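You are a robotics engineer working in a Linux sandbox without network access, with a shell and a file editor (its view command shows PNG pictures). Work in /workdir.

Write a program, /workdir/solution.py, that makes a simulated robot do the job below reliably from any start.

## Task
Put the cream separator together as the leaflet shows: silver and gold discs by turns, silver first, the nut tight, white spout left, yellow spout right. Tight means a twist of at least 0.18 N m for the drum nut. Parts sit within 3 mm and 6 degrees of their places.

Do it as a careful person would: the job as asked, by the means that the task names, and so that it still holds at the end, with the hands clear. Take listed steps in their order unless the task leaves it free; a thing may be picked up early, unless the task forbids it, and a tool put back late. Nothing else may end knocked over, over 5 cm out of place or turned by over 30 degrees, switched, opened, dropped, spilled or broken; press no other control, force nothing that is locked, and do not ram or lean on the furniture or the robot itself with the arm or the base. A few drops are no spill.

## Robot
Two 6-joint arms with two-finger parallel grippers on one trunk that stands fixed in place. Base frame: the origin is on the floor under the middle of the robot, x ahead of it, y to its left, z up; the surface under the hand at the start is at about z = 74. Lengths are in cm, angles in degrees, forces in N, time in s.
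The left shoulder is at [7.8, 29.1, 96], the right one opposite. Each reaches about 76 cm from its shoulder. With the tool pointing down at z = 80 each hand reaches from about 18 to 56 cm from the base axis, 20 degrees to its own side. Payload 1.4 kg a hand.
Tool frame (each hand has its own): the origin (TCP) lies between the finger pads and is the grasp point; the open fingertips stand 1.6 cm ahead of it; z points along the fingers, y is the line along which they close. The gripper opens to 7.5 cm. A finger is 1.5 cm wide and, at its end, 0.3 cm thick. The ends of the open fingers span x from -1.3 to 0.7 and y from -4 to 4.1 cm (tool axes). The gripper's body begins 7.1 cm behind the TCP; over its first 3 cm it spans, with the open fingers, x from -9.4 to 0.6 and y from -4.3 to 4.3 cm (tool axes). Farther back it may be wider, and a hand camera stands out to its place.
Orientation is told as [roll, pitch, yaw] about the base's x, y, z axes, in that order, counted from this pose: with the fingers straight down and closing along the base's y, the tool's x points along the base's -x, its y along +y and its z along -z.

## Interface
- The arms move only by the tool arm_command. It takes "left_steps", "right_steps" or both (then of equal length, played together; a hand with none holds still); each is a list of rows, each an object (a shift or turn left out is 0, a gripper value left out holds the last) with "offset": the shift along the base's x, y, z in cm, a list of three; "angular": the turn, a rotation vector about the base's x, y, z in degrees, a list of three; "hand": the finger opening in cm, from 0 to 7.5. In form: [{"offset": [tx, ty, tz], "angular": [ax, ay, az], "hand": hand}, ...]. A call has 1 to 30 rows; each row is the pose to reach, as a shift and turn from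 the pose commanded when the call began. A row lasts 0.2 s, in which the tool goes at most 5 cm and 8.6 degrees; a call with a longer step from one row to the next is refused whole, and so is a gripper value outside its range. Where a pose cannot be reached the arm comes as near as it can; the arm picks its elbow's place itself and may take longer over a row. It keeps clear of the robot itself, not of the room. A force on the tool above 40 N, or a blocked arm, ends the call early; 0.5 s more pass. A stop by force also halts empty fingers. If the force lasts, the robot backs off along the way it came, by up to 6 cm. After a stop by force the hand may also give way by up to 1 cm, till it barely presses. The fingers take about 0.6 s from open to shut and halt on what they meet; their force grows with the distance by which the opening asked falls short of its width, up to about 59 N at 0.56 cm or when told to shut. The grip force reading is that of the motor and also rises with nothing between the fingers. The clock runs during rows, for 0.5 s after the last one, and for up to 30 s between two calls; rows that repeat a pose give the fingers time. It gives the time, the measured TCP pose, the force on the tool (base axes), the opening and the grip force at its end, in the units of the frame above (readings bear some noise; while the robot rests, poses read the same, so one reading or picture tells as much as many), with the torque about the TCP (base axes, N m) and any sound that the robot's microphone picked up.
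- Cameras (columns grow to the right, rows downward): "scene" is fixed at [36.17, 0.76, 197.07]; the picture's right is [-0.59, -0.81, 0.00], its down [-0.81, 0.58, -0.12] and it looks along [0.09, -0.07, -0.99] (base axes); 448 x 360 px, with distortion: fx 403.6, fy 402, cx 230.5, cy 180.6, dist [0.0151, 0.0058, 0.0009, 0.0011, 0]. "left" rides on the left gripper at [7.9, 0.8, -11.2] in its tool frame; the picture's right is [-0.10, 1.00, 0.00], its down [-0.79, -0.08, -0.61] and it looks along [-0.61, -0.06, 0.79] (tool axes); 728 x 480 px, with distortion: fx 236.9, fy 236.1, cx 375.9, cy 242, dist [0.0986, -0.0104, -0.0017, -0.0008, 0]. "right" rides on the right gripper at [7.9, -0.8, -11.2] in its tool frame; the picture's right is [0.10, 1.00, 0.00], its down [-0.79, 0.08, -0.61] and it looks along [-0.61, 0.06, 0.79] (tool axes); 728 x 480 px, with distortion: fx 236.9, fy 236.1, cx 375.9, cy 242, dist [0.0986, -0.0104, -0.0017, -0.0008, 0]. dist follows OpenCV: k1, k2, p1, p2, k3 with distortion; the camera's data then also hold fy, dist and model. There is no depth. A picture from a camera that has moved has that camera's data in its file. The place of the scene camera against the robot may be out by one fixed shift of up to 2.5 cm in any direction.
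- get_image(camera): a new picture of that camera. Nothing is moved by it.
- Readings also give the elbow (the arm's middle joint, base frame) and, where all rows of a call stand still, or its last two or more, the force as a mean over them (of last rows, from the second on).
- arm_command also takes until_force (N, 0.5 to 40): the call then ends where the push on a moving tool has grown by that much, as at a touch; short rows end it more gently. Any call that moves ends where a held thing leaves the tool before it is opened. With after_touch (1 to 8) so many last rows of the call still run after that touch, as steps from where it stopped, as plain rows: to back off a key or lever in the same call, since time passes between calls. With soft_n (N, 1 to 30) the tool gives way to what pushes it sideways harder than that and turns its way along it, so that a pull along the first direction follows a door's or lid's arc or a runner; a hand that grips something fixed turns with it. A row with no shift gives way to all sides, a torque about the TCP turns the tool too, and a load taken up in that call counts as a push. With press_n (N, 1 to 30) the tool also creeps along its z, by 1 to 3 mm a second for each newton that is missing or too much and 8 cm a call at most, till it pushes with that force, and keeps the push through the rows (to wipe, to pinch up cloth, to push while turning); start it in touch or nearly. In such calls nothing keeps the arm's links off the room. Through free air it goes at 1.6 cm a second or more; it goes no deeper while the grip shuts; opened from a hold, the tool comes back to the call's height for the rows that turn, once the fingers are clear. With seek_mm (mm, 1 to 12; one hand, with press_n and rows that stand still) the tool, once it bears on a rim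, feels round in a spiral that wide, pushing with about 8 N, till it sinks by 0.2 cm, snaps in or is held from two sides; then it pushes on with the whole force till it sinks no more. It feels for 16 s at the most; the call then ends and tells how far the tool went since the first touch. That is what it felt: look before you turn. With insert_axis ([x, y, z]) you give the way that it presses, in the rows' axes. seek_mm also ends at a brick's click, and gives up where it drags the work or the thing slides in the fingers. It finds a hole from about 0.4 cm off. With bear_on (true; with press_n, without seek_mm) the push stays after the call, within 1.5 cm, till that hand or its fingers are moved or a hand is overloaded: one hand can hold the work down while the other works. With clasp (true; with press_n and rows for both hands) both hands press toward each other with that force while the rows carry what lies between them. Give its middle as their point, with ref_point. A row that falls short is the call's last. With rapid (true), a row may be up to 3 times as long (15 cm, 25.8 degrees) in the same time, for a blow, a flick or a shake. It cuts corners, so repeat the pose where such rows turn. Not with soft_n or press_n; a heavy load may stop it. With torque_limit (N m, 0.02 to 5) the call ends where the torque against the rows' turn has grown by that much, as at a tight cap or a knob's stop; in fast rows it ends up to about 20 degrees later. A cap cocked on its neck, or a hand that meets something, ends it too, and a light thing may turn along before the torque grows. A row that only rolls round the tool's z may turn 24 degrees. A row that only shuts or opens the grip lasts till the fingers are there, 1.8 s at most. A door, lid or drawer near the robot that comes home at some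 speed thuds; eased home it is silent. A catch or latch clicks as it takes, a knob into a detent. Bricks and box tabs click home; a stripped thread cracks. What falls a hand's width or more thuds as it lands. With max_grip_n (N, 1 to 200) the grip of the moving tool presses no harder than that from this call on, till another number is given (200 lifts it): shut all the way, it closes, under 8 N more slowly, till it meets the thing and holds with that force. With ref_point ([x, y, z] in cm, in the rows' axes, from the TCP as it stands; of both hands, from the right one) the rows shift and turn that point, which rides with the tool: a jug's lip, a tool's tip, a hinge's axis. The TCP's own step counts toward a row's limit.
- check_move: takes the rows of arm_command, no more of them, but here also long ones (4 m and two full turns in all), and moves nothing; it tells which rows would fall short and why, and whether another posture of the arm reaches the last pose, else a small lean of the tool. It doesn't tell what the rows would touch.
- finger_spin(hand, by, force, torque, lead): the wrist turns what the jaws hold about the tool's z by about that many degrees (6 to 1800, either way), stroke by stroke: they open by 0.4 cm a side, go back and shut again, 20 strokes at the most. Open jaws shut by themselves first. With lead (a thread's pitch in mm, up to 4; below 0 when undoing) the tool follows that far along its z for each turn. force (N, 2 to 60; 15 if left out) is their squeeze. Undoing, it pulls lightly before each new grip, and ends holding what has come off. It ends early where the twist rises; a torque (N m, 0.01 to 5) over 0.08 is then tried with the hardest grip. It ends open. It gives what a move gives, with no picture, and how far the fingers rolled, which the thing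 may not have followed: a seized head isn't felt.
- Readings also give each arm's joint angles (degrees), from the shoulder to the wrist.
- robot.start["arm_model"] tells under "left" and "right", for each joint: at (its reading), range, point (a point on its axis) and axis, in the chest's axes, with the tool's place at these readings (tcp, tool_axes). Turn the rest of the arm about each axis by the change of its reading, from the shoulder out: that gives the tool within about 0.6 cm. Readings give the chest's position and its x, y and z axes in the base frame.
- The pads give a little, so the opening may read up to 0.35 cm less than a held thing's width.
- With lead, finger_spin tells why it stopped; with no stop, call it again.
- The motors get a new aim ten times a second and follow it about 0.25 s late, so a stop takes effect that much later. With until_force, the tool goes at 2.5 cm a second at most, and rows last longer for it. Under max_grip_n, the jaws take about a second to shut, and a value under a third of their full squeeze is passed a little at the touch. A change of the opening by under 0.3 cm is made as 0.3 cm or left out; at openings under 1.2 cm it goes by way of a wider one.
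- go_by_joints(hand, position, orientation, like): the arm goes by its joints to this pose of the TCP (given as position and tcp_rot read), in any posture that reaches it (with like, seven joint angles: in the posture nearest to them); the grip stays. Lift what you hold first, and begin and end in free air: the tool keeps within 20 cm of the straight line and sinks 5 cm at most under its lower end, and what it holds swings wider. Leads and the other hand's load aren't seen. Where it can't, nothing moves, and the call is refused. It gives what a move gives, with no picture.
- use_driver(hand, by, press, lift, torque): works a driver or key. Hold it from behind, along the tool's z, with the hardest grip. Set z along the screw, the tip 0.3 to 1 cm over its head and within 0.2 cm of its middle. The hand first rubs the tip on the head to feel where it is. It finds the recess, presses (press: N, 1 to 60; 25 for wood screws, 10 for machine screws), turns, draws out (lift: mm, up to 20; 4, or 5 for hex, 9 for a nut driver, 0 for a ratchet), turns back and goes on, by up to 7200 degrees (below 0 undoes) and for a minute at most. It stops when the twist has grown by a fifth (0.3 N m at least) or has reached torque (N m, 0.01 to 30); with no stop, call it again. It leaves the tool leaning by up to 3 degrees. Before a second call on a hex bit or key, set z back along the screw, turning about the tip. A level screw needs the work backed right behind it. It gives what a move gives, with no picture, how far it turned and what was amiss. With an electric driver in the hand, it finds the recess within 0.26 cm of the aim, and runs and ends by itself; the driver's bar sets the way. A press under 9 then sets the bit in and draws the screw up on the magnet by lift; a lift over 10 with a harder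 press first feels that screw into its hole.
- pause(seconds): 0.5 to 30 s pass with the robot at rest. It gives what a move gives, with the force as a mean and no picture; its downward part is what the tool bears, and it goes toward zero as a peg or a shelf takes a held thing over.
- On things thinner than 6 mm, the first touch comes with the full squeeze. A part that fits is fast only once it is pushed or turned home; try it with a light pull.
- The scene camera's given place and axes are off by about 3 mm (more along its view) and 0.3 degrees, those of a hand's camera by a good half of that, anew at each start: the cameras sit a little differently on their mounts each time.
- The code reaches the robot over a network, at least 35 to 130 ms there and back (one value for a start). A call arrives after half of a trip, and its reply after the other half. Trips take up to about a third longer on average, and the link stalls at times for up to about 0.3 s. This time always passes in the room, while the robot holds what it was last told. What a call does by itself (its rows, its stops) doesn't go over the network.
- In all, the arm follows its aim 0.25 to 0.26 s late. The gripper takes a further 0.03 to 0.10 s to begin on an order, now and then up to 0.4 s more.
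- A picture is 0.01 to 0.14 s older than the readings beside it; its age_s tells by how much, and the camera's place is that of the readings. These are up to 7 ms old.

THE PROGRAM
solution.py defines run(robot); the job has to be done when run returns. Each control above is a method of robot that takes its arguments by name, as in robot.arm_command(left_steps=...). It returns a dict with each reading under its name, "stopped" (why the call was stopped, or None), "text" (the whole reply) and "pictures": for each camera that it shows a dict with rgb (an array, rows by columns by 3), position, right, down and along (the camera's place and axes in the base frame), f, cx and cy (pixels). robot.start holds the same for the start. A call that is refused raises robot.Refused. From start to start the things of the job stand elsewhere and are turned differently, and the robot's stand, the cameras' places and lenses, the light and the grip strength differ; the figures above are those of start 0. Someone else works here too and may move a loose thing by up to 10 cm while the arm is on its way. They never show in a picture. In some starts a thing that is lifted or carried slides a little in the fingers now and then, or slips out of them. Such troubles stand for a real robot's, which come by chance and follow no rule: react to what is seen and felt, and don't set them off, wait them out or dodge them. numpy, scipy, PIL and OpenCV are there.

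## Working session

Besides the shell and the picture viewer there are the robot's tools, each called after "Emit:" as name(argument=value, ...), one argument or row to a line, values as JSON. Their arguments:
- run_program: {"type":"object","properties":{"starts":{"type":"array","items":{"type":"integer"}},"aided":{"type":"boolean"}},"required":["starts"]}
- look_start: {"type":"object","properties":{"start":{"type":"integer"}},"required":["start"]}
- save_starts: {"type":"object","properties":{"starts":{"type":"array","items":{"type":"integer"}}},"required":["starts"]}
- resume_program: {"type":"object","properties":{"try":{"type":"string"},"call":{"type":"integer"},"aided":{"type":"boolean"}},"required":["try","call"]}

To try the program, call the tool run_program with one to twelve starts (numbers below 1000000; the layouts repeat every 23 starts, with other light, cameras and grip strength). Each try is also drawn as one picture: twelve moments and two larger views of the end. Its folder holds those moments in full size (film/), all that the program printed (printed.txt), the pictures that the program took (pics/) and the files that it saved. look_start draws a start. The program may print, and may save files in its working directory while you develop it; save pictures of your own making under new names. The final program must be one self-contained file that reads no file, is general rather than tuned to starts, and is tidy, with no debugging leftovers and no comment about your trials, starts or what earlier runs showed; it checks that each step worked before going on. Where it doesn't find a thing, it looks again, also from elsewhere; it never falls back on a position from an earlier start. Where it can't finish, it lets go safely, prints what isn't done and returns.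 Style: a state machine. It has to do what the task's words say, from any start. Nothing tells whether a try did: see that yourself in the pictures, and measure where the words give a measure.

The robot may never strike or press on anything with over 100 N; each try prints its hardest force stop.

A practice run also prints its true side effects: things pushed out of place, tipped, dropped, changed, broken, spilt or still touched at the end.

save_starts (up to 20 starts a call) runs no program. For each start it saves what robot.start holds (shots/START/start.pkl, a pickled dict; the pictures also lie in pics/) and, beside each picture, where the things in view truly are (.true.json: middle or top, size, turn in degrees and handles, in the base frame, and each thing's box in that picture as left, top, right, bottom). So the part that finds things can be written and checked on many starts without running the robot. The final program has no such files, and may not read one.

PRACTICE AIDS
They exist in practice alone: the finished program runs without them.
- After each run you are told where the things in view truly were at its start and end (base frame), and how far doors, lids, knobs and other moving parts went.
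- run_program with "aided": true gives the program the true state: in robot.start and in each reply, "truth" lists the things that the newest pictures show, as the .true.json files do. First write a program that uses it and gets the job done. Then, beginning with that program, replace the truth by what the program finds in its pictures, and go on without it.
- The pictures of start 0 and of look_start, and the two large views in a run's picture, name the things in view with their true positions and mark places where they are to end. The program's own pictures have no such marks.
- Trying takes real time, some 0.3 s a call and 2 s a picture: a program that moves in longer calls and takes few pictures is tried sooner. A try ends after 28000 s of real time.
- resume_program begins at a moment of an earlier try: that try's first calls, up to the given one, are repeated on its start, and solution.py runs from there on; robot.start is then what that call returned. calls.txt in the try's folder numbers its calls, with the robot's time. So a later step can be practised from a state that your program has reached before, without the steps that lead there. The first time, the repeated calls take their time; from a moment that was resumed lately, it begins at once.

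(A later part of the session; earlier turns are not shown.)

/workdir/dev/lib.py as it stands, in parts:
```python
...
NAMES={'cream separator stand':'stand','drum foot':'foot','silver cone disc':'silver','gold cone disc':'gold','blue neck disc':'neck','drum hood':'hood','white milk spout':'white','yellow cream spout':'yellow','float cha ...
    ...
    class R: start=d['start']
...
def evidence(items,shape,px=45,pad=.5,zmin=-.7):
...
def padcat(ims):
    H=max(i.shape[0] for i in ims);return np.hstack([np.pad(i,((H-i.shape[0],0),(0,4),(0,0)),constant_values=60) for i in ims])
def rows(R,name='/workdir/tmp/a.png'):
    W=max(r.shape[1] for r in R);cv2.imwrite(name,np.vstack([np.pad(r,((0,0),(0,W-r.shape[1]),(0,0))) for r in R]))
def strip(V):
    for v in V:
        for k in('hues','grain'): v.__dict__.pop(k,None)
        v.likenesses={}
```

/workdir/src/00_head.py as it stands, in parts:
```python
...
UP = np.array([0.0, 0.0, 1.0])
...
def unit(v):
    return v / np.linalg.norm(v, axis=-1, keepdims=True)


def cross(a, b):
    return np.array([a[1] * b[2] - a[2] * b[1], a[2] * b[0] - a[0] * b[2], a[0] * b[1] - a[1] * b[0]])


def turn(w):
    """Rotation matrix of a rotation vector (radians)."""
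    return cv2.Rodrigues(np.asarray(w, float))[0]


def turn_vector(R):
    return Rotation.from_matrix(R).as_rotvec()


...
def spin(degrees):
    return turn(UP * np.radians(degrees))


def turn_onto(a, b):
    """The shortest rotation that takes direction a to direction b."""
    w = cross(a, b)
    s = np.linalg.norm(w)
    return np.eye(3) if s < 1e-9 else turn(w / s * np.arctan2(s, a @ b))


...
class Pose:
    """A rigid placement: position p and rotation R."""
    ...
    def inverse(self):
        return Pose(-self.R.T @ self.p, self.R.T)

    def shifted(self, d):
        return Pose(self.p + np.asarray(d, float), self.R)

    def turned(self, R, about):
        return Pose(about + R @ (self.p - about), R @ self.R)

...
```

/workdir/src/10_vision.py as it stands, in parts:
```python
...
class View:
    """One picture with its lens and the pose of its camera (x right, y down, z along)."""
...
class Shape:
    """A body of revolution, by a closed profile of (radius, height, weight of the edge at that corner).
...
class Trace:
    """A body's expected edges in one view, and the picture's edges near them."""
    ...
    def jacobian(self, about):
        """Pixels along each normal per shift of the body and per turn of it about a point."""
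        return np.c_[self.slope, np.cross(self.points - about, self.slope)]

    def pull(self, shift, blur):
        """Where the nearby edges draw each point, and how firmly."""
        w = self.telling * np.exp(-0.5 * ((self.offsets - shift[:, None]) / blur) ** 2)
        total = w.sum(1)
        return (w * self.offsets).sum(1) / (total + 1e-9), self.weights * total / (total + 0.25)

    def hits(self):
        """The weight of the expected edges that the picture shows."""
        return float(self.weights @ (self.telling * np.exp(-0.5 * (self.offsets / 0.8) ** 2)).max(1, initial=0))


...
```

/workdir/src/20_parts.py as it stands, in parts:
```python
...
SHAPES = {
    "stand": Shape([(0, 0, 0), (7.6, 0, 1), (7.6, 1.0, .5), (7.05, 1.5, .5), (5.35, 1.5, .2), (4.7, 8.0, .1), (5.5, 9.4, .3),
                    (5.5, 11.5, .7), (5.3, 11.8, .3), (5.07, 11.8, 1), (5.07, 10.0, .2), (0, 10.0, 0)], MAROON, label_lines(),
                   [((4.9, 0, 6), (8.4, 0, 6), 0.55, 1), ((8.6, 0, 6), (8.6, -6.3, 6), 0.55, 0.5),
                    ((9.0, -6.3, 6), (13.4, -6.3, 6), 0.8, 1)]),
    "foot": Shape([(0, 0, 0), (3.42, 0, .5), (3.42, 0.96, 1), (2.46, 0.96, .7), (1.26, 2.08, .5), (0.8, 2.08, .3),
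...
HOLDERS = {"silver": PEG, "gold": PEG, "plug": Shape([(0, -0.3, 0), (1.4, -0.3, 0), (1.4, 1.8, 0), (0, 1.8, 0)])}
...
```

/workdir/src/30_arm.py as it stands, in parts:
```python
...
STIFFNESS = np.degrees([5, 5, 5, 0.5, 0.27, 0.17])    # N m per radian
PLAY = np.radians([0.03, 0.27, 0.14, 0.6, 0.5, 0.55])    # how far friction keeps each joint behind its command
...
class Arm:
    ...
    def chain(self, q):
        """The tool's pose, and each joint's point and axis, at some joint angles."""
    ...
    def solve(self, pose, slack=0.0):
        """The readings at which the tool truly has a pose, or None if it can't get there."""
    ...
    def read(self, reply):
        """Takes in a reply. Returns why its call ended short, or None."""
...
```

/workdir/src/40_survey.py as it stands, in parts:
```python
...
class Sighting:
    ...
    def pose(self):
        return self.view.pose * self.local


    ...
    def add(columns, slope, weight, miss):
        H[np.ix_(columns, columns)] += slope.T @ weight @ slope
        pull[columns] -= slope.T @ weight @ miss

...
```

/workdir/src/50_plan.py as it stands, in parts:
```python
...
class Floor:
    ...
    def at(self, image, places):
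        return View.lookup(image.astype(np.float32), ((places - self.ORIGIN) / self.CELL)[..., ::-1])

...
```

View /workdir/tmp/a.png

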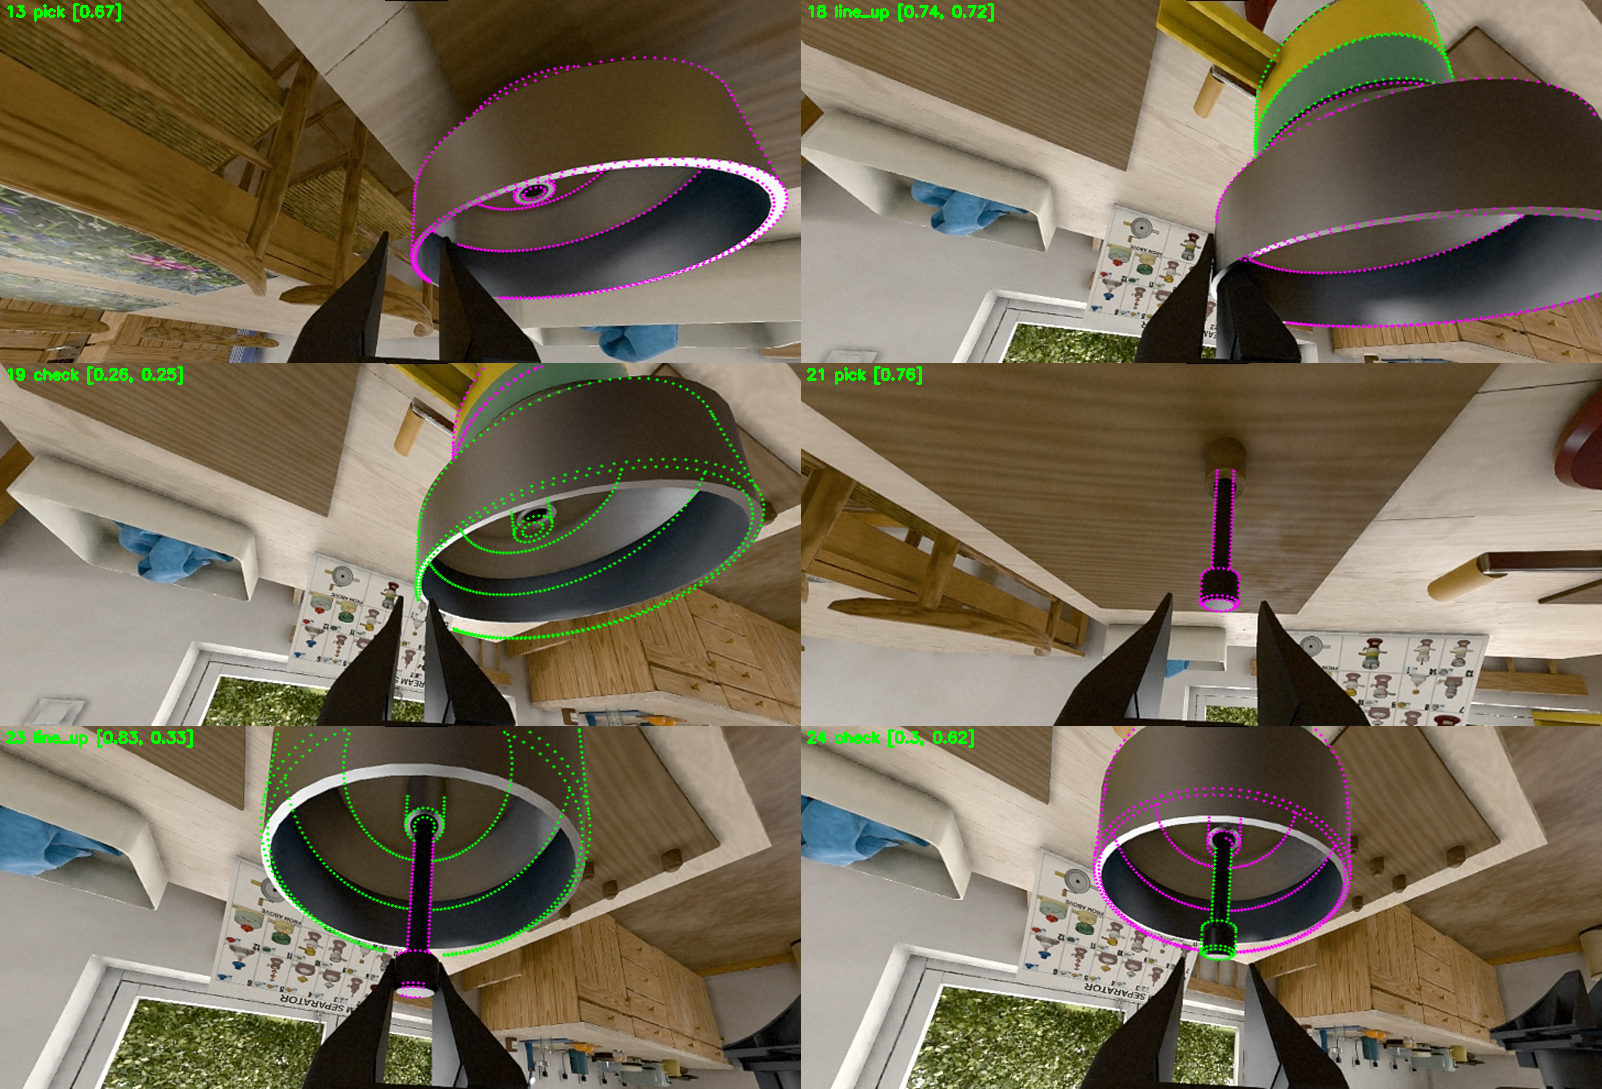

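```bash
cd /workdir; export OMP_NUM_THREADS=1 OPENBLAS_NUM_THREADS=1; cat >> dev/lib.py <<'E'
NAMES.update({'drum nut':'nut','red float':'float','milk tank':'bowl','milk stopper':'plug'})
def tthings(T):
    T=T['things'] if isinstance(T,dict) else T
    return [t for t in T or [] if t['name'] in NAMES]
def tbase(t,axis=UP):
    k=NAMES[t['name']];y=t['yaw']+{'white':180,'stand':90}.get(k,0);R=turn_onto(UP,axis)@spin(y)
    c=np.array(t['centre'],float)
    if t['tilt']==0: c[2]=(c[2]+np.mean(t['foot_top_z'])*2)/3
    return k,Pose(c-R@[{'white':3.85,'yellow':3.85,'stand':3.0}.get(k,0),0,t['size'][2]/2],R)
def closeups(runs,states=None):
    out=[]
    for r in runs:
      for f in sorted(glob.glob(f'/workdir/runs/{r}*/data.pkl')):
        d=pickle.load(open(f,'rb'))
        for i,p in enumerate(d['pics']):
            if 'pose' not in p or p['state']=='survey' or not p['truth'] or (states and p['state'] not in states): continue
            v=View(p['pic'],p['cam'],p['opening']);v.pose=Pose(*p['pose']);v.p=p;v.name=f.split('/')[3][:3]+f.split('/')[3][9:]+':%d'%i;out.append(v)
    return out
E
cat > dev/ba2.py <<'E'
exec(open('/workdir/dev/lib.py').read())
def objects(v):
    p=v.p;O=[];held=p['held'] and Pose(*p['tool'])*Pose(*p['held'][1:])
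    for t in tthings(p['truth']):
        k,P=tbase(t);loose=t['tilt']>0
        if held and k==p['held'][0] and np.linalg.norm(P.p-held.p)<2.5: k,P=tbase(t,held.axis);loose=True
        elif t['tilt']>1: O.append([k,P,None,False]);continue
        near=np.linalg.norm(P(SHAPES[k].middle)-v.pose.p)<17+2*SHAPES[k].radius
        if k in('silver','gold') and P.p[2]>84 and any(NAMES[u['name']] in('hood',) and u['centre'][2]>86 and u['centre'][2]<90 for u in tthings(p['truth'])): continue
        O.append([k,P,(P(SHAPES[k].middle),P.axis,3. if loose and t['tilt']>0 else .3),near])
    return O
def setup(V):
    for v in V:
        v.prior=v.pose;v.O=objects(v)
        # shift the camera by the mean offset between believed and true things
        d=[o[1].p-min((p for k,p,R in v.p['things'] if k==o[0]),key=lambda p:np.linalg.norm(p-o[1].p),default=o[1].p+9) for o in v.O if o[3]]
        d=[x for x in d if np.linalg.norm(x)<1.5]
        if d: v.pose=v.pose.shifted(np.median(d,0))
def ties(pr):
    idx={};M=np.array([[idx.setdefault(('r',r),len(idx)),idx.setdefault(('z',z),len(idx))] for r,z,w in pr]);return M,list(idx)
def sweep(V,SH,blur,geo,TI,fixed={},least=0.):
    go={};n=0
    for k in SH: go[k]=n;n+=len(TI[k][1])
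    H=np.zeros((n,n));g=np.zeros(n);keep=[];ms={}
    for v in V:
        T=[]
        for o in v.O:
            if not o[3]: continue
            hd=[(SH[q[0]],q[1]) for q in v.O if q is not o and np.linalg.norm((q[1].p-o[1].p)[:2])<16 and not(q[0] in('silver','gold') and o[0] not in('silver','gold','foot','stand'))]
            t=Trace(v,SH[o[0]],o[1],2.5*blur+.5,hd)
            if t.weights.sum()<8: continue
            m=t.hits()/t.weights.sum();ms.setdefault(o[0],[]).append(m)
            if m>=least: T.append((o,t))
        v.T=T;m=6+6*len(T);A=np.zeros((m+n,m+n));b=np.zeros(m+n)
        pr=np.r_[[.5**-2]*3,[np.radians(1.)**-2]*3];A[:6,:6]=np.diag(pr);b[:6]=pr*np.r_[v.pose.p-v.prior.p,turn_vector(v.pose.R@v.prior.R.T)]
        Js=[]
        for j,(o,t) in enumerate(T):
            mid=o[1](SH[o[0]].middle);ix=6+6*j+np.arange(6);pr=np.r_[[.04**-2]*3,[np.radians(o[2][2])**-2]*2,1e6];A[ix,ix]+=pr;b[ix]+=pr*np.r_[o[2][0]-o[1](UP*TH[o[0]]/2),cross(o[1].axis,o[2][1])]
            M,keys=TI[o[0]];G=np.zeros((len(t.weights),len(keys)));i0=np.floor(t.places).astype(int);u=t.places-i0;i1=(i0+1)%len(M)
            rad=unit(o[1].inverse()(t.points)*[1,1,0])@o[1].R.T;jr=(rad*t.slope).sum(1);jz=t.slope@o[1].axis;ar=np.arange(len(u))
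            for ii,ww in((i0,1-u),(i1,u)): np.add.at(G,(ar,M[ii,0]),ww*jr);np.add.at(G,(ar,M[ii,1]),ww*jz)
            J=np.c_[t.jacobian(v.pose.p),t.jacobian(mid),G];ix=np.r_[np.arange(6),ix,m+go[o[0]]+np.arange(len(keys))]
            a,w=t.pull(np.zeros(len(u)),blur);w=w/blur**2/(1+t.weights.sum()/150);A[np.ix_(ix,ix)]+=J.T@(J*w[:,None]);b[ix]+=J.T@(w*a)*1.4
        Ai=np.linalg.inv(A[:m,:m]);K=A[m:,:m]@Ai;H+=A[m:,m:]-K@A[:m,m:];g+=b[m:]-K@b[:m];keep.append((v,Ai@b[:m],K))
    x=np.zeros(n)
    if geo:
        pr=np.concatenate([[1e8 if key[1]==0 or key in fixed.get(k,()) else 30 for key in TI[k][1]] for k in SH]);x=np.linalg.solve(H+np.diag(pr),g)
        for k in SH:
            P=SH[k].profile.copy();P[:,:2]+=x[go[k]+TI[k][0]];SH[k]=Shape(P,SH[k].colour)
    for v,y,K in keep:
        y=y-K.T@x;v.pose=Pose(v.pose.p-y[:3],turn(-y[3:6])@v.pose.R)
        for j,(o,t) in enumerate(v.T): d=y[6+6*j:12+6*j];o[1]=o[1].turned(turn(d[3:]),o[1](SH[o[0]].middle)).shifted(d[:3])
    print('blur',blur,{k:'%.2f/%d'%(np.mean(m),len(m)) for k,m in ms.items()})
TH=dict(stand=11.8,foot=9.7,silver=1.7,gold=1.7,neck=2.8,hood=7.2,nut=1.4,white=5.6,yellow=4.6,chamber=4.,float=2.7,bowl=8.5,plug=10.8)
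def show(SH):
    for k,s in SH.items(): print(k,' '.join('(%g,%g,%g)'%tuple(np.round(p,2)) for p in s.profile))
E
cat > tmp/b1.py <<'E'
exec(open('/workdir/dev/ba2.py').read())
V=closeups(['014','016','018','029','031','032']);print(len(V));setup(V)
SH=dict(SHAPES);TI={k:ties(s.profile) for k,s in SH.items()}
for b in (5,4,3,2,1.5,1.2): sweep(V,SH,b,False,TI)
for b in (1.5,1.5,1.2,1.2,1,1,.8,.8,.8): sweep(V,SH,b,True,TI,least=.3)
show(SH)
D=np.array([(v.pose.p-v.prior.p) for v in V]);print(D.mean(0),D.std(0))
strip(V);pickle.dump((V,{k:s.profile for k,s in SH.items()}),open('/workdir/tmp/b1.pkl','wb'))
E
time python3 tmp/b1.py
```

```text
146
blur 5 {'stand': '0.29/72', 'yellow': '0.31/24', 'foot': '0.39/47', 'gold': '0.39/120', 'silver': '0.40/113', 'hood': '0.28/21', 'neck': '0.21/6', 'white': '0.26/18', 'bowl': '0.29/18', 'nut': '0.40/3', 'float': '0.35/11', 'chamber': '0.33/13', 'plug': '0.25/6'}
blur 4 {'stand': '0.36/72', 'yellow': '0.42/24', 'foot': '0.45/47', 'gold': '0.48/120', 'silver': '0.51/113', 'hood': '0.47/21', 'neck': '0.37/6', 'white': '0.29/18', 'bowl': '0.36/18', 'nut': '0.56/3', 'float': '0.39/11', 'chamber': '0.46/13', 'plug': '0.29/6'}
blur 3 {'stand': '0.42/72', 'yellow': '0.46/24', 'foot': '0.49/47', 'gold': '0.52/120', 'silver': '0.54/113', 'hood': '0.53/21', 'neck': '0.51/6', 'white': '0.35/18', 'bowl': '0.40/18', 'nut': '0.68/3', 'float': '0.41/11', 'chamber': '0.56/13', 'plug': '0.37/6'}
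blur 2 {'stand': '0.47/72', 'yellow': '0.50/24', 'foot': '0.53/47', 'gold': '0.55/120', 'silver': '0.56/113', 'hood': '0.59/20', 'neck': '0.57/6', 'white': '0.39/18', 'bowl': '0.46/18', 'nut': '0.69/3', 'float': '0.44/11', 'chamber': '0.62/13', 'plug': '0.47/6'}
blur 1.5 {'stand': '0.52/72', 'yellow': '0.54/24', 'foot': '0.59/47', 'gold': '0.58/120', 'silver': '0.59/113', 'hood': '0.63/20', 'neck': '0.64/6', 'white': '0.44/18', 'bowl': '0.52/18', 'nut': '0.74/3', 'float': '0.47/11', 'chamber': '0.69/13', 'plug': '0.55/6'}
blur 1.2 {'stand': '0.55/72', 'yellow': '0.56/24', 'foot': '0.65/47', 'gold': '0.60/120', 'silver': '0.60/113', 'hood': '0.66/20', 'neck': '0.67/6', 'white': '0.47/18', 'bowl': '0.53/18', 'nut': '0.77/3', 'float': '0.51/11', 'chamber': '0.73/13', 'plug': '0.61/6'}
blur 1.5 {'stand': '0.56/72', 'yellow': '0.58/24', 'foot': '0.68/47', 'gold': '0.62/119', 'silver': '0.62/111', 'hood': '0.68/20', 'neck': '0.67/6', 'white': '0.48/18', 'bowl': '0.55/18', 'nut': '0.80/3', 'float': '0.55/11', 'chamber': '0.74/13', 'plug': '0.66/6'}
blur 1.5 {'stand': '0.60/72', 'yellow': '0.62/24', 'foot': '0.72/47', 'gold': '0.63/120', 'silver': '0.61/111', 'hood': '0.68/21', 'neck': '0.78/6', 'white': '0.57/18', 'bowl': '0.58/18', 'nut': '0.79/3', 'float': '0.61/11', 'chamber': '0.77/13', 'plug': '0.66/6'}
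blur 1.2 {'stand': '0.60/72', 'yellow': '0.61/24', 'foot': '0.71/47', 'gold': '0.64/120', 'silver': '0.60/111', 'hood': '0.70/21', 'neck': '0.80/6', 'white': '0.62/18', 'bowl': '0.60/18', 'nut': '0.78/3', 'float': '0.67/11', 'chamber': '0.78/13', 'plug': '0.67/6'}
blur 1.2 {'stand': '0.62/72', 'yellow': '0.68/22', 'foot': '0.74/47', 'gold': '0.65/120', 'silver': '0.62/111', 'hood': '0.71/21', 'neck': '0.80/6', 'white': '0.66/18', 'bowl': '0.62/18', 'nut': '0.78/3', 'float': '0.72/11', 'chamber': '0.79/13', 'plug': '0.68/6'}
blur 1 {'stand': '0.63/72', 'yellow': '0.71/22', 'foot': '0.75/47', 'gold': '0.67/120', 'silver': '0.63/111', 'hood': '0.71/21', 'neck': '0.80/6', 'white': '0.66/18', 'bowl': '0.62/18', 'nut': '0.78/3', 'float': '0.72/11', 'chamber': '0.79/13', 'plug': '0.69/6'}
blur 1 {'stand': '0.65/72', 'yellow': '0.72/22', 'foot': '0.76/47', 'gold': '0.70/118', 'silver': '0.65/111', 'hood': '0.71/21', 'neck': '0.81/6', 'white': '0.68/18', 'bowl': '0.63/18', 'nut': '0.80/3', 'float': '0.72/11', 'chamber': '0.80/13', 'plug': '0.70/6'}
blur 0.8 {'stand': '0.66/72', 'yellow': '0.73/22', 'foot': '0.77/47', 'gold': '0.70/120', 'silver': '0.67/111', 'hood': '0.71/21', 'neck': '0.80/6', 'white': '0.67/18', 'bowl': '0.64/18', 'nut': '0.81/3', 'float': '0.73/11', 'chamber': '0.80/13', 'plug': '0.70/6'}
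blur 0.8 {'stand': '0.67/72', 'yellow': '0.74/22', 'foot': '0.77/47', 'gold': '0.72/118', 'silver': '0.72/112', 'hood': '0.71/21', 'neck': '0.81/6', 'white': '0.68/18', 'bowl': '0.65/18', 'nut': '0.82/3', 'float': '0.73/11', 'chamber': '0.81/13', 'plug': '0.71/6'}
blur 0.8 {'stand': '0.67/72', 'yellow': '0.75/22', 'foot': '0.77/47', 'gold': '0.73/120', 'silver': '0.74/112', 'hood': '0.71/21', 'neck': '0.81/6', 'white': '0.69/18', 'bowl': '0.66/18', 'nut': '0.83/3', 'float': '0.73/11', 'chamber': '0.81/13', 'plug': '0.71/6'}
stand (0,-0,0) (7.51,-0,1) (7.51,0.77,0.5) (7.03,1.32,0.5) (5.24,1.32,0.2) (4.63,7.93,0.1) (5.38,8.99,0.3) (5.38,11.3,0.7) (5.21,11.59,0.3) (5,11.59,1) (5,9.71,0.2) (0,9.71,0)
foot (0,-0,0) (3.42,-0,0.5) (3.42,0.79,1) (2.45,0.79,0.7) (1.26,1.93,0.5) (0.81,1.93,0.3) (0.81,7.78,0.5) (0.61,8.11,0) (0.61,9.3,0.3) (0.48,9.5,1) (0,9.5,0)
silver (0.83,1.5,0) (1.2,1.5,0) (2.6,0,0) (2.81,0,0.5) (2.81,0.01,1) (1.28,1.46,1) (0.83,1.46,1)
gold (0.85,1.5,0) (1.2,1.5,0) (2.6,0,0) (2.81,0,0.5) (2.81,0,1) (1.27,1.51,1) (0.85,1.51,1)
neck (0.81,1.5,0) (1.2,1.5,0) (2.6,-0,0) (2.86,-0,0.5) (2.86,-0.03,1) (1.21,1.39,0.3) (1.21,2.73,1) (0.81,2.73,1)
hood (0.84,6.2,0) (3.05,4.3,0) (3.05,-0,0) (3.28,-0,0.5) (3.28,4.42,1) (1.78,5.92,0.5) (1.78,7.1,1) (0.84,7.1,1)
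nut (0.61,-0,0) (1.48,-0,0.5) (1.48,1.25,1) (0.61,1.25,1)
white (3.69,0.64,0.7) (5.55,0.64,0) (5.55,0,0) (5.85,-0.19,1) (5.85,5.44,0.7) (5.63,5.5,0.5) (5.54,5.35,1) (5.54,0.97,0.3) (4.01,0.97,0) (4.01,2.44,0.7) (3.77,2.65,0.3) (3.69,2.44,0.7)
yellow (2.47,0.55,0.7) (5.1,0.55,0) (5.1,0,0) (5.45,0,0) (5.45,0.5,0) (5.85,0.5,1) (5.85,4.4,0.7) (5.66,4.44,0.5) (5.55,4.29,1) (5.55,0.77,0.3) (2.47,0.77,1)
chamber (0,0.7,0) (5.1,0.7,0) (5.1,0,0) (5.45,0,0) (5.45,0.53,0) (5.87,0.53,1) (5.87,3.83,1) (5.65,3.83,1) (5.65,0.78,0.3) (3.1,0.78,0.2) (3.1,1.58,0.7) (2.94,1.58,0.7) (2.94,0.78,0.3) (0,0.78,0)
float (0,0,0) (2.6,0,1) (2.6,0.8,0.7) (2.43,1.05,0.5) (0.81,1.05,0.2) (0.81,2.32,0.4) (0.61,2.53,0.5) (0,2.53,0)
bowl (0.87,0.6,0) (5.1,0.6,0) (5.1,0,0) (5.55,0,0.3) (5.55,0.78,0.3) (8.04,3.72,0.7) (8.04,8.26,1) (7.73,8.26,1) (7.73,3.73,0.5) (5.19,1.13,0.3) (1.21,1.13,0) (1.21,3.13,1) (0.87,3.13,1)
plug (0,-0,0) (0.59,-0,0) (0.59,8.54,0) (1.19,8.54,1) (1.19,10.25,0.5) (0.97,10.41,0.7) (0,10.41,0)
[-0.12 -0.04 -0.31] [0.13 0.27 0.2 ]
real	0m21.642s
user	0m19.608s
sys	0m1.970s
```

```bash
cd /workdir; export OMP_NUM_THREADS=1 OPENBLAS_NUM_THREADS=1; sed -i "s/1e8 if key\[1\]==0 or key in fixed/1e8 if key==('r',0) or key in fixed/; s/    print('blur',blur,/    if quiet<1: print('blur',blur,/; s/fixed={},least=0.)/fixed={},least=0.,quiet=1)/" dev/ba2.py; cat > tmp/b1.py <<'E'
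exec(open('/workdir/dev/ba2.py').read())
V=closeups(['014','016','018','029','031','032']);print(len(V));setup(V)
SH=dict(SHAPES)
for k,s in SH.items():
    P=s.profile.copy();P[P[:,1]>0,1]+=(TH[k]-s.height)*P[P[:,1]>0,1]/s.height;SH[k]=Shape(P,s.colour)
TI={k:ties(s.profile) for k,s in SH.items()}
FX={k:[('z',s.height)] for k,s in SH.items() if k not in('white','yellow','plug','bowl','float')}
for b in (5,4,3,2,1.5,1.2): sweep(V,SH,b,False,TI)
for b in (1.5,1.2,1,1,.8,.8,.8,.7,.7): sweep(V,SH,b,True,TI,FX,least=.3)
sweep(V,SH,.7,True,TI,FX,least=.3,quiet=0)
show(SH)
D=np.array([(v.pose.p-v.prior.p) for v in V]);print(D.mean(0),D.std(0))
R=[]
for row in (('stand','foot','hood','plug'),('white','yellow','chamber'),('bowl','silver','neck','nut','float')):
    R.append(padcat([evidence([(v,o[1]) for v in V for o,t in v.T if o[0]==k and t.shown>.5 and t.hits()>.5*t.weights.sum()][:24],SH[k],px=50) for k in row]))
rows(R)
for v in V: v.T=None
strip(V);pickle.dump((V,{k:s.profile for k,s in SH.items()}),open('/workdir/tmp/b1.pkl','wb'))
E
time python3 tmp/b1.py
```

```text
146
blur 0.7 {'stand': '0.66/72', 'yellow': '0.74/22', 'foot': '0.78/47', 'gold': '0.74/120', 'silver': '0.75/111', 'hood': '0.72/21', 'neck': '0.81/6', 'white': '0.70/18', 'bowl': '0.69/18', 'nut': '0.84/3', 'float': '0.74/11', 'chamber': '0.82/13', 'plug': '0.80/6'}
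stand (0,0.16,0) (7.51,0.16,1) (7.51,0.95,0.5) (7.02,1.49,0.5) (5.24,1.49,0.2) (4.65,8.1,0.1) (5.38,9.19,0.3) (5.38,11.51,0.7) (5.2,11.8,0.3) (4.99,11.8,1) (4.99,9.93,0.2) (0,9.93,0)
foot (0,0.16,0) (3.43,0.16,0.5) (3.43,0.97,1) (2.46,0.97,0.7) (1.25,2.06,0.5) (0.81,2.06,0.3) (0.81,7.99,0.5) (0.62,8.15,0) (0.62,9.5,0.3) (0.48,9.7,1) (0,9.7,0)
silver (0.83,1.5,0) (1.2,1.5,0) (2.6,0.25,0) (2.81,0.25,0.5) (2.81,0.25,1) (1.28,1.7,1) (0.83,1.7,1)
gold (0.85,1.5,0) (1.2,1.5,0) (2.6,0.21,0) (2.81,0.21,0.5) (2.81,0.21,1) (1.27,1.7,1) (0.85,1.7,1)
neck (0.82,1.5,0) (1.2,1.5,0) (2.6,0.01,0) (2.87,0.01,0.5) (2.87,0.01,1) (1.22,1.44,0.3) (1.22,2.8,1) (0.82,2.8,1)
hood (0.84,6.2,0) (3.05,4.3,0) (3.05,-0.01,0) (3.29,-0.01,0.5) (3.29,4.5,1) (1.79,6,0.5) (1.79,7.2,1) (0.84,7.2,1)
nut (0.62,0.01,0) (1.48,0.01,0.5) (1.48,1.4,1) (0.62,1.4,1)
white (3.69,0.8,0.7) (5.55,0.8,0) (5.55,0,0) (5.86,-0.02,1) (5.86,5.6,0.7) (5.65,5.69,0.5) (5.55,5.51,1) (5.55,1.13,0.3) (4.01,1.13,0) (4.01,2.59,0.7) (3.78,2.81,0.3) (3.69,2.6,0.7)
yellow (2.48,0.7,0.7) (5.1,0.7,0) (5.1,0,0) (5.45,0,0) (5.45,0.67,0) (5.85,0.67,1) (5.85,4.56,0.7) (5.66,4.6,0.5) (5.55,4.45,1) (5.55,0.94,0.3) (2.48,0.94,1)
chamber (0,0.71,0) (5.1,0.71,0) (5.1,0,0) (5.45,0,0) (5.45,0.7,0) (5.85,0.7,1) (5.85,4,1) (5.63,4,1) (5.63,0.96,0.3) (3.1,0.96,0.2) (3.1,1.76,0.7) (2.93,1.76,0.7) (2.93,0.96,0.3) (0,0.96,0)
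float (0,0.18,0) (2.6,0.18,1) (2.6,0.98,0.7) (2.42,1.22,0.5) (0.81,1.22,0.2) (0.81,2.5,0.4) (0.6,2.7,0.5) (0,2.7,0)
bowl (0.86,0.59,0) (5.1,0.59,0) (5.1,0.15,0) (5.51,0.15,0.3) (5.51,1.1,0.3) (8,3.86,0.7) (8,8.36,1) (7.69,8.36,1) (7.69,3.87,0.5) (5.18,1.28,0.3) (1.2,1.28,0) (1.2,3.27,1) (0.86,3.27,1)
plug (0,0,0) (0.59,0,0) (0.59,9.09,0) (1.19,9.09,1) (1.19,10.72,0.5) (0.99,10.92,0.7) (0,10.92,0)
[-0.11 -0.03 -0.17] [0.13 0.27 0.16]
real	0m37.038s
user	0m38.182s
sys	0m1.961s
```

View /workdir/tmp/a.png

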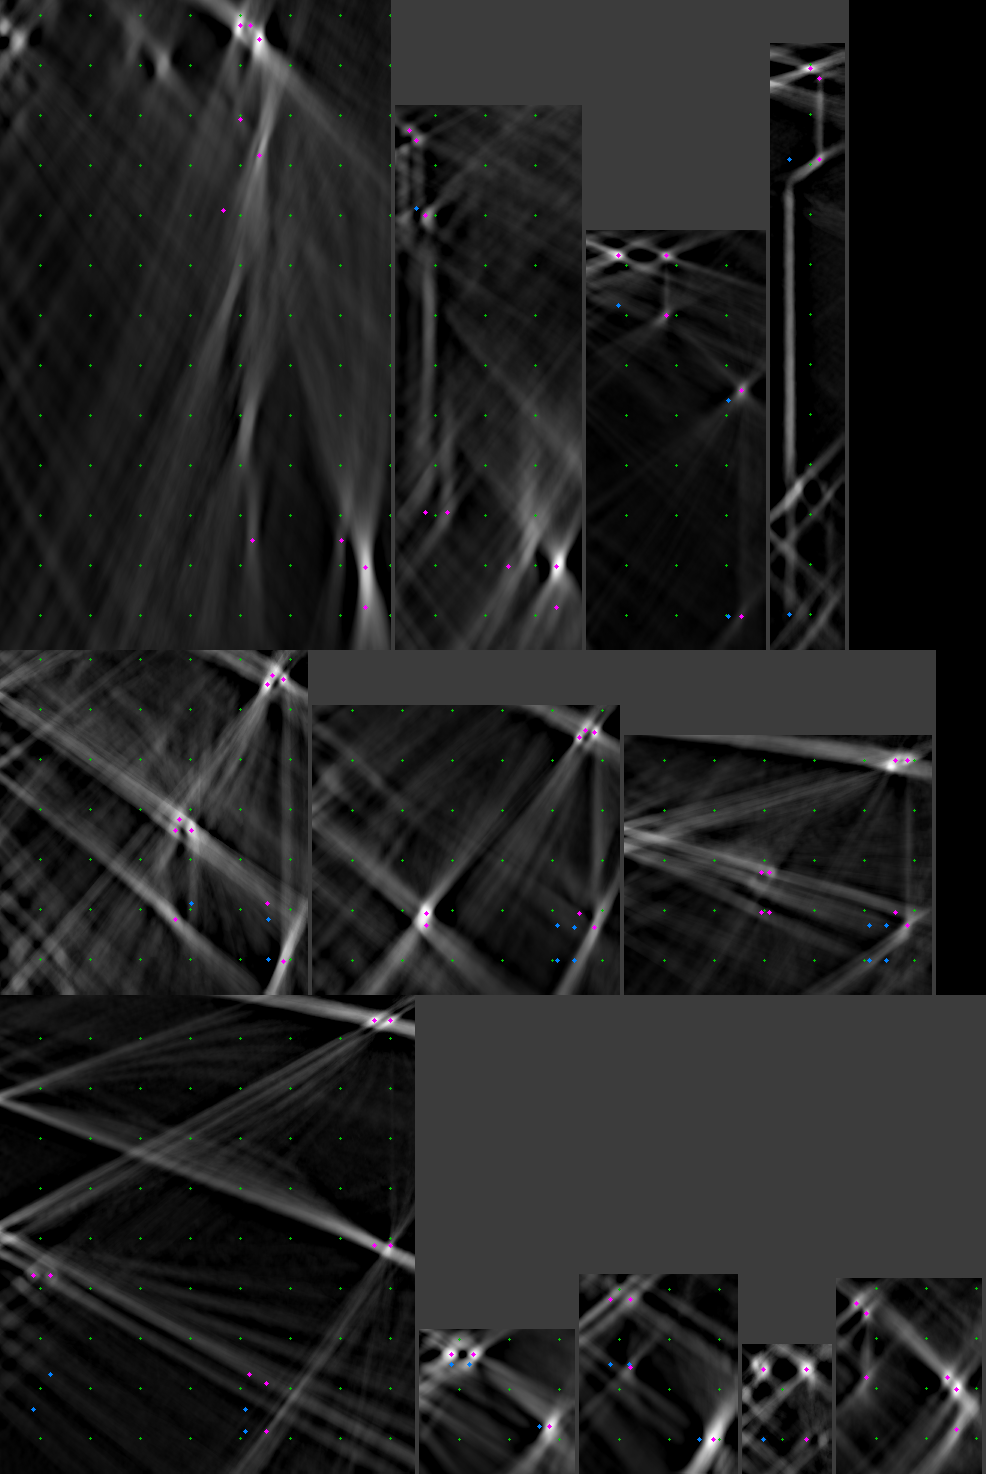

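```bash
cd /workdir; for r in 026 027 028; do echo == $r; tail -18 runs/${r}_start0/log.txt | cut -c1-170; done; echo == 025; tail -14 runs/025_start0/log.txt | cut -c1-250; cat tmp/h5.py; grep -h -A1 "width" runs/0{14,16,18,29,31,32}_start0/log.txt | grep width | awk '{printf "%s ",$3}'
```

```text
== 026
== 027
639 spin 0.25 the twist at the wrist rose to the torque asked for [37.4  -7.92 94.68] {'time': 1124.8, 'fingers rolled': 29.0, 'strokes': 2} [(' sep', 79.9, -91.0), ('foo
641 spin 0.25 the twist at the wrist rose to the torque asked for [37.06 -8.39 94.31] {'time': 1141.2, 'fingers rolled': 15.0, 'strokes': 2} [(' sep', 79.9, -91.0), ('foo
643 spin 0.32 None [36.82 -8.67 94.13] {'time': 1157.3, 'fingers rolled': 90.0, 'strokes': 2} [(' sep', 79.9, -91.0), ('foot', 88.8, -96.0), ('nut', 92.9, -158.0)]
645 spin 0.40 None [36.64 -8.79 94.18] {'time': 1172.1, 'fingers rolled': 90.0, 'strokes': 2} [(' sep', 79.9, -91.0), ('foot', 88.8, -95.0), ('nut', 92.9, -158.0)]
647 spin 0.50 None [36.79 -8.82 93.88] {'time': 1197.3, 'fingers rolled': 90.0, 'strokes': 2} [(' sep', 79.9, -91.0), ('foot', 88.8, -96.0), ('nut', 92.9, -159.0)]
649 spin 0.65 None [36.95 -8.76 94.21] {'time': 1216.8, 'fingers rolled': 90.0, 'strokes': 3} [(' sep', 79.9, -91.0), ('foot', 88.8, -96.0), ('nut', 92.9, -162.0)]
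651 spin 0.80 the grip shut on nothing [37.38 -8.19 94.  ] {'time': 1244.7, 'fingers rolled': 60.0, 'strokes': 1} [(' sep', 79.9, -91.0), ('foot', 88.9, -95.0), ('nut', 9
== 028
642 [36.97 -8.54 94.06] [-91.0, -95.0, -157.0]
644 2.85 59.00 [0.17, 0.17, 0.07] [-91.0, -95.0, -157.0]
646 1 0.1 [0.0, 0.15, 0.19] [3.  1.1 7.3] 2.85 [-91.0, -95.0, -157.0]
648 2 0.5 [0.11, 0.18, 0.14] [-0.9 -1.7  1.2] 2.85 [-91.0, -96.0, -158.0]
650 3 0.7 [0.1, 0.23, 0.32] [3.4 1.5 7.2] 2.82 [-91.0, -96.0, -158.0]
652 4 1.3 [0.46, 0.17, 0.36] [ 0.2 -3.  -0.4] 2.82 [-91.0, -96.0, -158.0]
654 5 2.0 [0.5, 0.23, 0.39] [-0.8 -3.5  0.1] 2.82 [-91.0, -96.0, -159.0]
656 6 2.7 [0.54, 0.26, 0.43] [ 0.4 -3.4  1.2] 2.82 [-91.0, -96.0, -160.0]
658 8 4.0 [0.41, 0.31, 0.49] [ 4.1 -2.1  4.8] 2.85 [-91.0, -96.0, -161.0]
660 10 5.4 [0.53, 0.39, 0.58] [ 3.8 -4.2  2.9] 2.85 [-91.0, -96.0, -162.0]
662 13 7.5 [0.62, 0.41, 0.66] [ 5.4 -4.6  4.7] 2.85 [-91.0, -96.0, -164.0]
664 16 9.8 [0.54, 0.46, 0.76] [ 6.6 -2.9  7.1] 2.85 [-91.0, -96.0, -166.0]
666 20 14.2 [0.64, 0.45, 0.68] [ 4.1 -5.3  4. ] 2.91 [-91.0, -96.0, -167.0]
668 25 19.8 [0.61, 0.33, 0.52] [ 4.9 -5.8  6. ] 2.94 [-91.0, -96.0, -167.0]
670 30 24.1 [0.9, 0.44, 0.52] [ 3.4 -9.   5.1] 2.94 [-91.0, -96.0, -167.0]
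670 STATE recover 14 pic 15
== 025
631 spin None [37.31 -8.16 95.36] 4.46 {'stopped': None, 'time': 1023.2, 'fingers rolled': 360.0, 'strokes': 4} [(' separator stand', [39.9, -8.3, 79.9], -91.0), ('foot', [36.9, -8.2, 88.8], -96.0), ('nut', [36.9, -8.2, 93.2], -165.0)]
633 spin None [37.34 -8.08 95.09] 4.46 {'stopped': None, 'time': 1061.1, 'fingers rolled': 360.0, 'strokes': 4} [(' separator stand', [39.9, -8.3, 79.9], -91.0), ('foot', [36.9, -8.2, 88.8], -96.0), ('nut', [36.9, -8.2, 93.1], -159.0)]
635 spin None [37.26 -8.06 94.97] 4.50 {'stopped': None, 'time': 1091.4, 'fingers rolled': 360.0, 'strokes': 4} [(' separator stand', [39.9, -8.3, 79.9], -91.0), ('foot', [36.9, -8.2, 88.8], -96.0), ('nut', [36.9, -8.2, 92.9], -152.0)]
637 spin the twist at the wrist rose to the torque asked for [37.3  -7.97 94.97] 4.43 {'stopped': 'the twist at the wrist rose to the torque asked for', 'time': 1108.6, 'fingers rolled': 43.0, 'strokes': 2} [(' separator stand', [39.9, -8.3, 79.9], -
637 STATE finish 14 pic 4
def HOOK(j):
    def tr(a):
        v=a.look();T=REC.pics[-1]['truth'];T=T['things'] if isinstance(T,dict) else T
        return [(t['name'][5:],t['centre'],t['yaw']) for t in T if 'nut' in t['name'] or 'foot' in t['name'] or 'stand' in t['name']]
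    def extra(): return {k:v for k,v in REC.last.items() if k not in('text','pictures','truth','chest axes','chest position') and not k.startswith(('left_','right_','left j','right j'))}
    def st():
        a=j.arm;t0=j.turn;hi,lo=25,-25
        j.turn=t0+hi;a.move(j.tool_for(20.7),1.5)
        j.line_up()
        a.move(j.tool_for(19.9),0.5)
        s=a.send([a.sent],hold=1,press_n=6,seek_mm=5,insert_axis=[0,0,-1]);a.sent=a.q
        p=(j.axis.inverse()*a.pose)(a.hold.p);note('seek',s,p,a.force,extra())
        j.axis=j.axis.shifted(j.axis.R@(p*[1,1,0]));h=p[2]-0.1
        j.turn=t0+lo;a.move(j.tool_for(h),1.0)
        j.reached=h+0.2;j.let_go();j.check()
        nut=j.stack[-1];a=j.right
        def over(up,least=0):
            for tilt in np.arange(least,40,0.5):
                P=Pose(nut.pose.p+(0.3+up)*UP,tool_axes(a.outward(nut.pose.p),tilt))*Pose((0,0,-1.6))
                if a.solve(P) is not None: return P
        j.travel(a,a.solve(over(5)));a.grip(5)
        j.sight_stack(a.look(),('hood','nut'),reach=0.8)
        a.settle(over(2.0),0.1);j.sight_stack(a.look(),('hood','nut'))
        a.settle(over(0),0.1);note('at',a.pose.p-over(0).p,angle_between(a.pose.axis,-UP),tr(a))
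        j.state=j.finish;note('calls',len(REC.log))
        for k in range(3):
            s=a.read(REC.finger_spin(hand='right',by=360,force=15,torque=0.25,lead=2));note('spin',s,a.pose.p,a.opening,extra(),tr(a))
    j.state=st
RESUME=("019_start0",601)
1.55 5.55 5.49 5.55 5.58 5.55 5.55 5.55 5.49 5.52 -30.4, 2.42 6.57 0.31 0.34 0.34 0.37 1.49 0.40 2.29 
```

```bash
cd /workdir; export OMP_NUM_THREADS=1; cat > tmp/w1.py <<'E'
exec(open('/workdir/dev/lib.py').read())
# weight from the joints' lag while a load is held: replay commanded poses from checkpoints
import types
class Upk(pickle.Unpickler):
    def persistent_load(s,i): return None if i=='robot' else globals()[i[2:]] if i[0]=='c' else (SHAPES if i[0]=='s' else HOLDERS)[i[2:]]
def load(f):
    return Upk(open(f,'rb')).load()
R={}
for f in sorted(glob.glob('/workdir/runs/0[123]*/ck_*.pkl')):
    if f.split('/')[3][:3] not in('014','016','018','029','031','032'): continue
    try: j=load(f)
    except Exception as e: continue
    a=j.arm
    if a and a.load and j.state.__name__ in('carry','line_up','lower'):
        tool,pts,ax=a.chain(a.q);t=np.cross(ax,(tool*a.hold)(a.load.shape.middle)-pts)[:,2]/100/STIFFNESS
        R.setdefault(a.load.kind,[]).append((t,a.sent-a.q))
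for k,L in R.items():
    T=np.concatenate([l[0]/PLAY for l in L]);D=np.concatenate([l[1]/PLAY for l in L])
    print(k,len(L),'W %.1f +- %.1f'%(T@D/(T@T),1/np.sqrt(T@T)))
    if k=='bowl':
        for t,d in L: print(np.degrees(t),np.degrees(d))
E
python3 tmp/w1.py
```

```text
foot 3 W 0.1 +- 1.2
silver 15 W 0.0 +- 0.4
gold 12 W 0.8 +- 0.5
neck 3 W -1.4 +- 1.1
hood 3 W 4.3 +- 1.0
white 3 W 2.0 +- 1.0
yellow 3 W 3.0 +- 0.9
chamber 3 W 1.8 +- 0.7
float 3 W 3.5 +- 1.2
bowl 3 W 4.6 +- 0.7
[-0.   -0.11 -0.06 -0.13 -0.25  0.19] [-0.01  0.42 -2.05  0.93 -0.25 -0.02]
[ 0.   -0.07 -0.06 -0.14 -0.25  0.2 ] [ 0.2  -0.1  -0.01 -0.95 -0.1   0.94]
[ 0.   -0.07 -0.06 -0.14 -0.25  0.2 ] [ 0.13  0.14 -0.41 -0.97 -0.76  1.04]
plug 3 W 3.3 +- 0.9
```

```bash
cd /workdir; python3 - <<'E'
import pickle,glob
for r in range(19,26):
    d=pickle.load(open(glob.glob('/workdir/runs/%03d*/data.pkl'%r)[0],'rb'))
    for n,k,rep in d['log']:
        if 'seek_mm' in k:
            print(r,{a:b for a,b in k.items() if 'steps' not in a});print(rep['text'][:700]);print([x for x in rep if not x.startswith(('left_','right_'))])
E
grep -h -A3 "seek" runs/02[0-5]_start0/log.txt | cut -c1-220 | head -20; grep -h "lined\|in hand\|stack" runs/02[2-5]_start0/log.txt | cut -c1-150 | head -12
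```

```text
22 {'press_n': 6, 'seek_mm': 5, 'insert_axis': [0, 0, -1]}
time: 873.2
left_position: [36.84, -8.04, 95.09]
left_tcp_rot: [1.7, -20.2, -5.7]
left_ft_force: [-2.9, 4.9, 4.0]
left_mean force: [-0.36, 0.8, 5.93]
left_torque: [-0.06, -0.11, 0.03]
left_grip_width: 2.91
left_gripper_force: 35.3
left_joint angles: [52.7, 49.9, 0.0, 39.1, 78.2, 105.8, 45.5]
left_elbow: [19.38, 12.29, 113.0]
right_position: [27.95, -43.39, 102.38]
right_tcp_rot: [-0.4, -1.7, -32.1]
right_ft_force: [0.2, 0.0, 0.7]
right_mean force: [-0.02, -0.01, 0.07]
right_torque: [-0.01, 0.01, 0.01]
right_grip_width: 3.04
right_gripper_force: 0.0
right_joint angles: [-31.3, 5.5, 0.0, 88.6, 84.2, 90.5, 0.9]
right_elbow: [9.92, -32.29, 122.3]
left joints allow a turn about the tool's z of: [
['stopped', 'text', 'time', "left joints allow a turn about the tool's z of", 'the left tool went since the first touch', 'chest position', 'chest axes', 'truth']
23 {'press_n': 6, 'seek_mm': 5, 'insert_axis': [0, 0, -1]}
time: 873.6
left_position: [36.72, -7.98, 95.03]
left_tcp_rot: [1.8, -20.2, -6.2]
left_ft_force: [0.7, 0.8, 11.6]
left_mean force: [-0.75, 0.76, 5.93]
left_torque: [-0.06, 0.07, 0.0]
left_grip_width: 2.91
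left_gripper_force: 35.1
left_joint angles: [52.8, 49.2, 0.0, 40.6, 77.4, 105.8, 45.2]
left_elbow: [19.3, 12.5, 113.31]
right_position: [27.95, -43.39, 102.38]
right_tcp_rot: [-0.4, -1.7, -32.1]
right_ft_force: [-0.2, 0.0, 0.9]
right_mean force: [-0.02, 0.01, 0.01]
right_torque: [0.01, 0.02, -0.02]
right_grip_width: 3.04
right_gripper_force: 0.0
right_joint angles: [-31.3, 5.5, 0.0, 88.6, 84.2, 90.5, 0.9]
right_elbow: [9.92, -32.29, 122.3]
left joints allow a turn about the tool's z of: [17
['stopped', 'text', 'time', "left joints allow a turn about the tool's z of", 'the left tool went since the first touch', 'chest position', 'chest axes', 'truth']
24 {'press_n': 6, 'seek_mm': 5, 'insert_axis': [0, 0, -1]}
time: 873.0
left_position: [36.88, -7.39, 95.05]
left_tcp_rot: [0.2, -23.9, -24.2]
left_ft_force: [1.6, -3.0, 4.5]
left_mean force: [-0.37, 0.5, 5.91]
left_torque: [0.16, -0.05, -0.01]
left_grip_width: 2.91
left_gripper_force: 35.4
left_joint angles: [52.0, 38.0, 0.0, 60.8, 59.8, 101.1, 25.8]
left_elbow: [17.2, 15.6, 116.84]
right_position: [27.95, -43.39, 102.38]
right_tcp_rot: [-0.4, -1.7, -32.1]
right_ft_force: [-0.2, 0.2, 0.4]
right_mean force: [-0.06, -0.06, 0.0]
right_torque: [0.01, 0.0, 0.03]
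right_grip_width: 3.04
right_gripper_force: 0.0
right_joint angles: [-31.3, 5.5, 0.0, 88.6, 84.2, 90.5, 0.9]
right_elbow: [9.92, -32.29, 122.3]
left joints allow a turn about the tool's z of: [15
['stopped', 'text', 'time', "left joints allow a turn about the tool's z of", 'the left tool went since the first touch', 'chest position', 'chest axes', 'truth']
609 seek None [ 0.36 -0.14 19.17] [-2.9  4.9  4. ] {'stopped': None, 'time': 873.2, 'the left tool went since the first touch': [0.43, -0.29, -0.47]}
610 t [('foot', [36.9, -8.3, 88.9], -91.0), ('nut', [36.9, -8.4, 94.0], -126.0)]
611 turn 13.33 [-0.1  -0.06 19.1 ] [-0.7  0.6 11.8] [0.03, 0.02, 0.09]
612 turn -18.33 [-0.17 -0.07 19.  ] [-2.4  3.1 11.1] [0.08, -0.01, 0.07]
--
609 seek None [ 0.26 -0.1  19.09] [ 0.7  0.8 11.6] {'stopped': None, 'time': 873.6, 'the left tool went since the first touch': [0.45, -0.09, -0.53]}
610 t [('foot', [36.8, -8.3, 88.8], -91.0), ('nut', [36.8, -8.3, 93.9], -127.0)]
611 turn 13.33 [ 0.13 -0.11 19.04] [-2.6  3.2  8. ] [-0.14, -0.02, 0.04]
612 turn -18.33 [-0.03 -0.21 18.93] [-3.2  4.9 11.6] [-0.11, -0.08, 0.06]
--
608 seek None [ 0.38  0.25 19.24] [ 1.6 -3.   4.5] {'stopped': None, 'time': 873.0, 'the left tool went since the first touch': [0.21, 0.15, -0.52]}
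613   stack [ 0.15  0.15 -0.03] lean 0.2 m 0.69 w 156 [0.05 0.06 0.07]
613 placed nut [ 0.   -0.01 19.47] lean 0.9 yaw -85 m 0.68
617   stack [-0.13 -0.65 -0.22] lean 0.3 m 0.79 w 166 [0.06 0.06 0.07]
605   in hand [-0.04 -0.01  0.04] [ 0.26 -0.82 -0.09] m 0.76 w 38 [0.14 0.05 0.09 1.55 0.87 1.99]
605   stack [-0.19 -0.1  -0.16] lean 0.1 m 0.74 w 216 [0.05 0.04 0.05]
605   lined [0.22 0.11 0.21] lean 0.69
605   in hand [-0.05 -0.01  0.05] [ 0.27 -0.85 -0.09] m 0.76 w 38 [0.14 0.05 0.09 1.55 0.88 1.99]
605   stack [-0.19 -0.08 -0.14] lean 0.0 m 0.74 w 220 [0.04 0.04 0.05]
605   lined [0.25 0.04 0.21] lean 0.92
618   stack [ 0.01 -0.02 -0.12] lean 0.5 m 0.68 w 170 [0.05 0.05 0.06]
603   in hand [-0.01 -0.01  0.01] [ 0.22 -0.33 -0.08] m 0.81 w 38 [0.12 0.07 0.09 1.36 0.99 1.99]
603   stack [-0.17 -0.15 -0.09] lean 0.1 m 0.70 w 211 [0.04 0.04 0.05]
603   lined [0.11 0.28 0.07] lean 0.44
613   stack [ 0.15  0.15 -0.03] lean 0.2 m 0.69 w 156 [0.05 0.06 0.07]
617   stack [-0.13 -0.65 -0.22] lean 0.3 m 0.79 w 166 [0.06 0.06 0.07]
```

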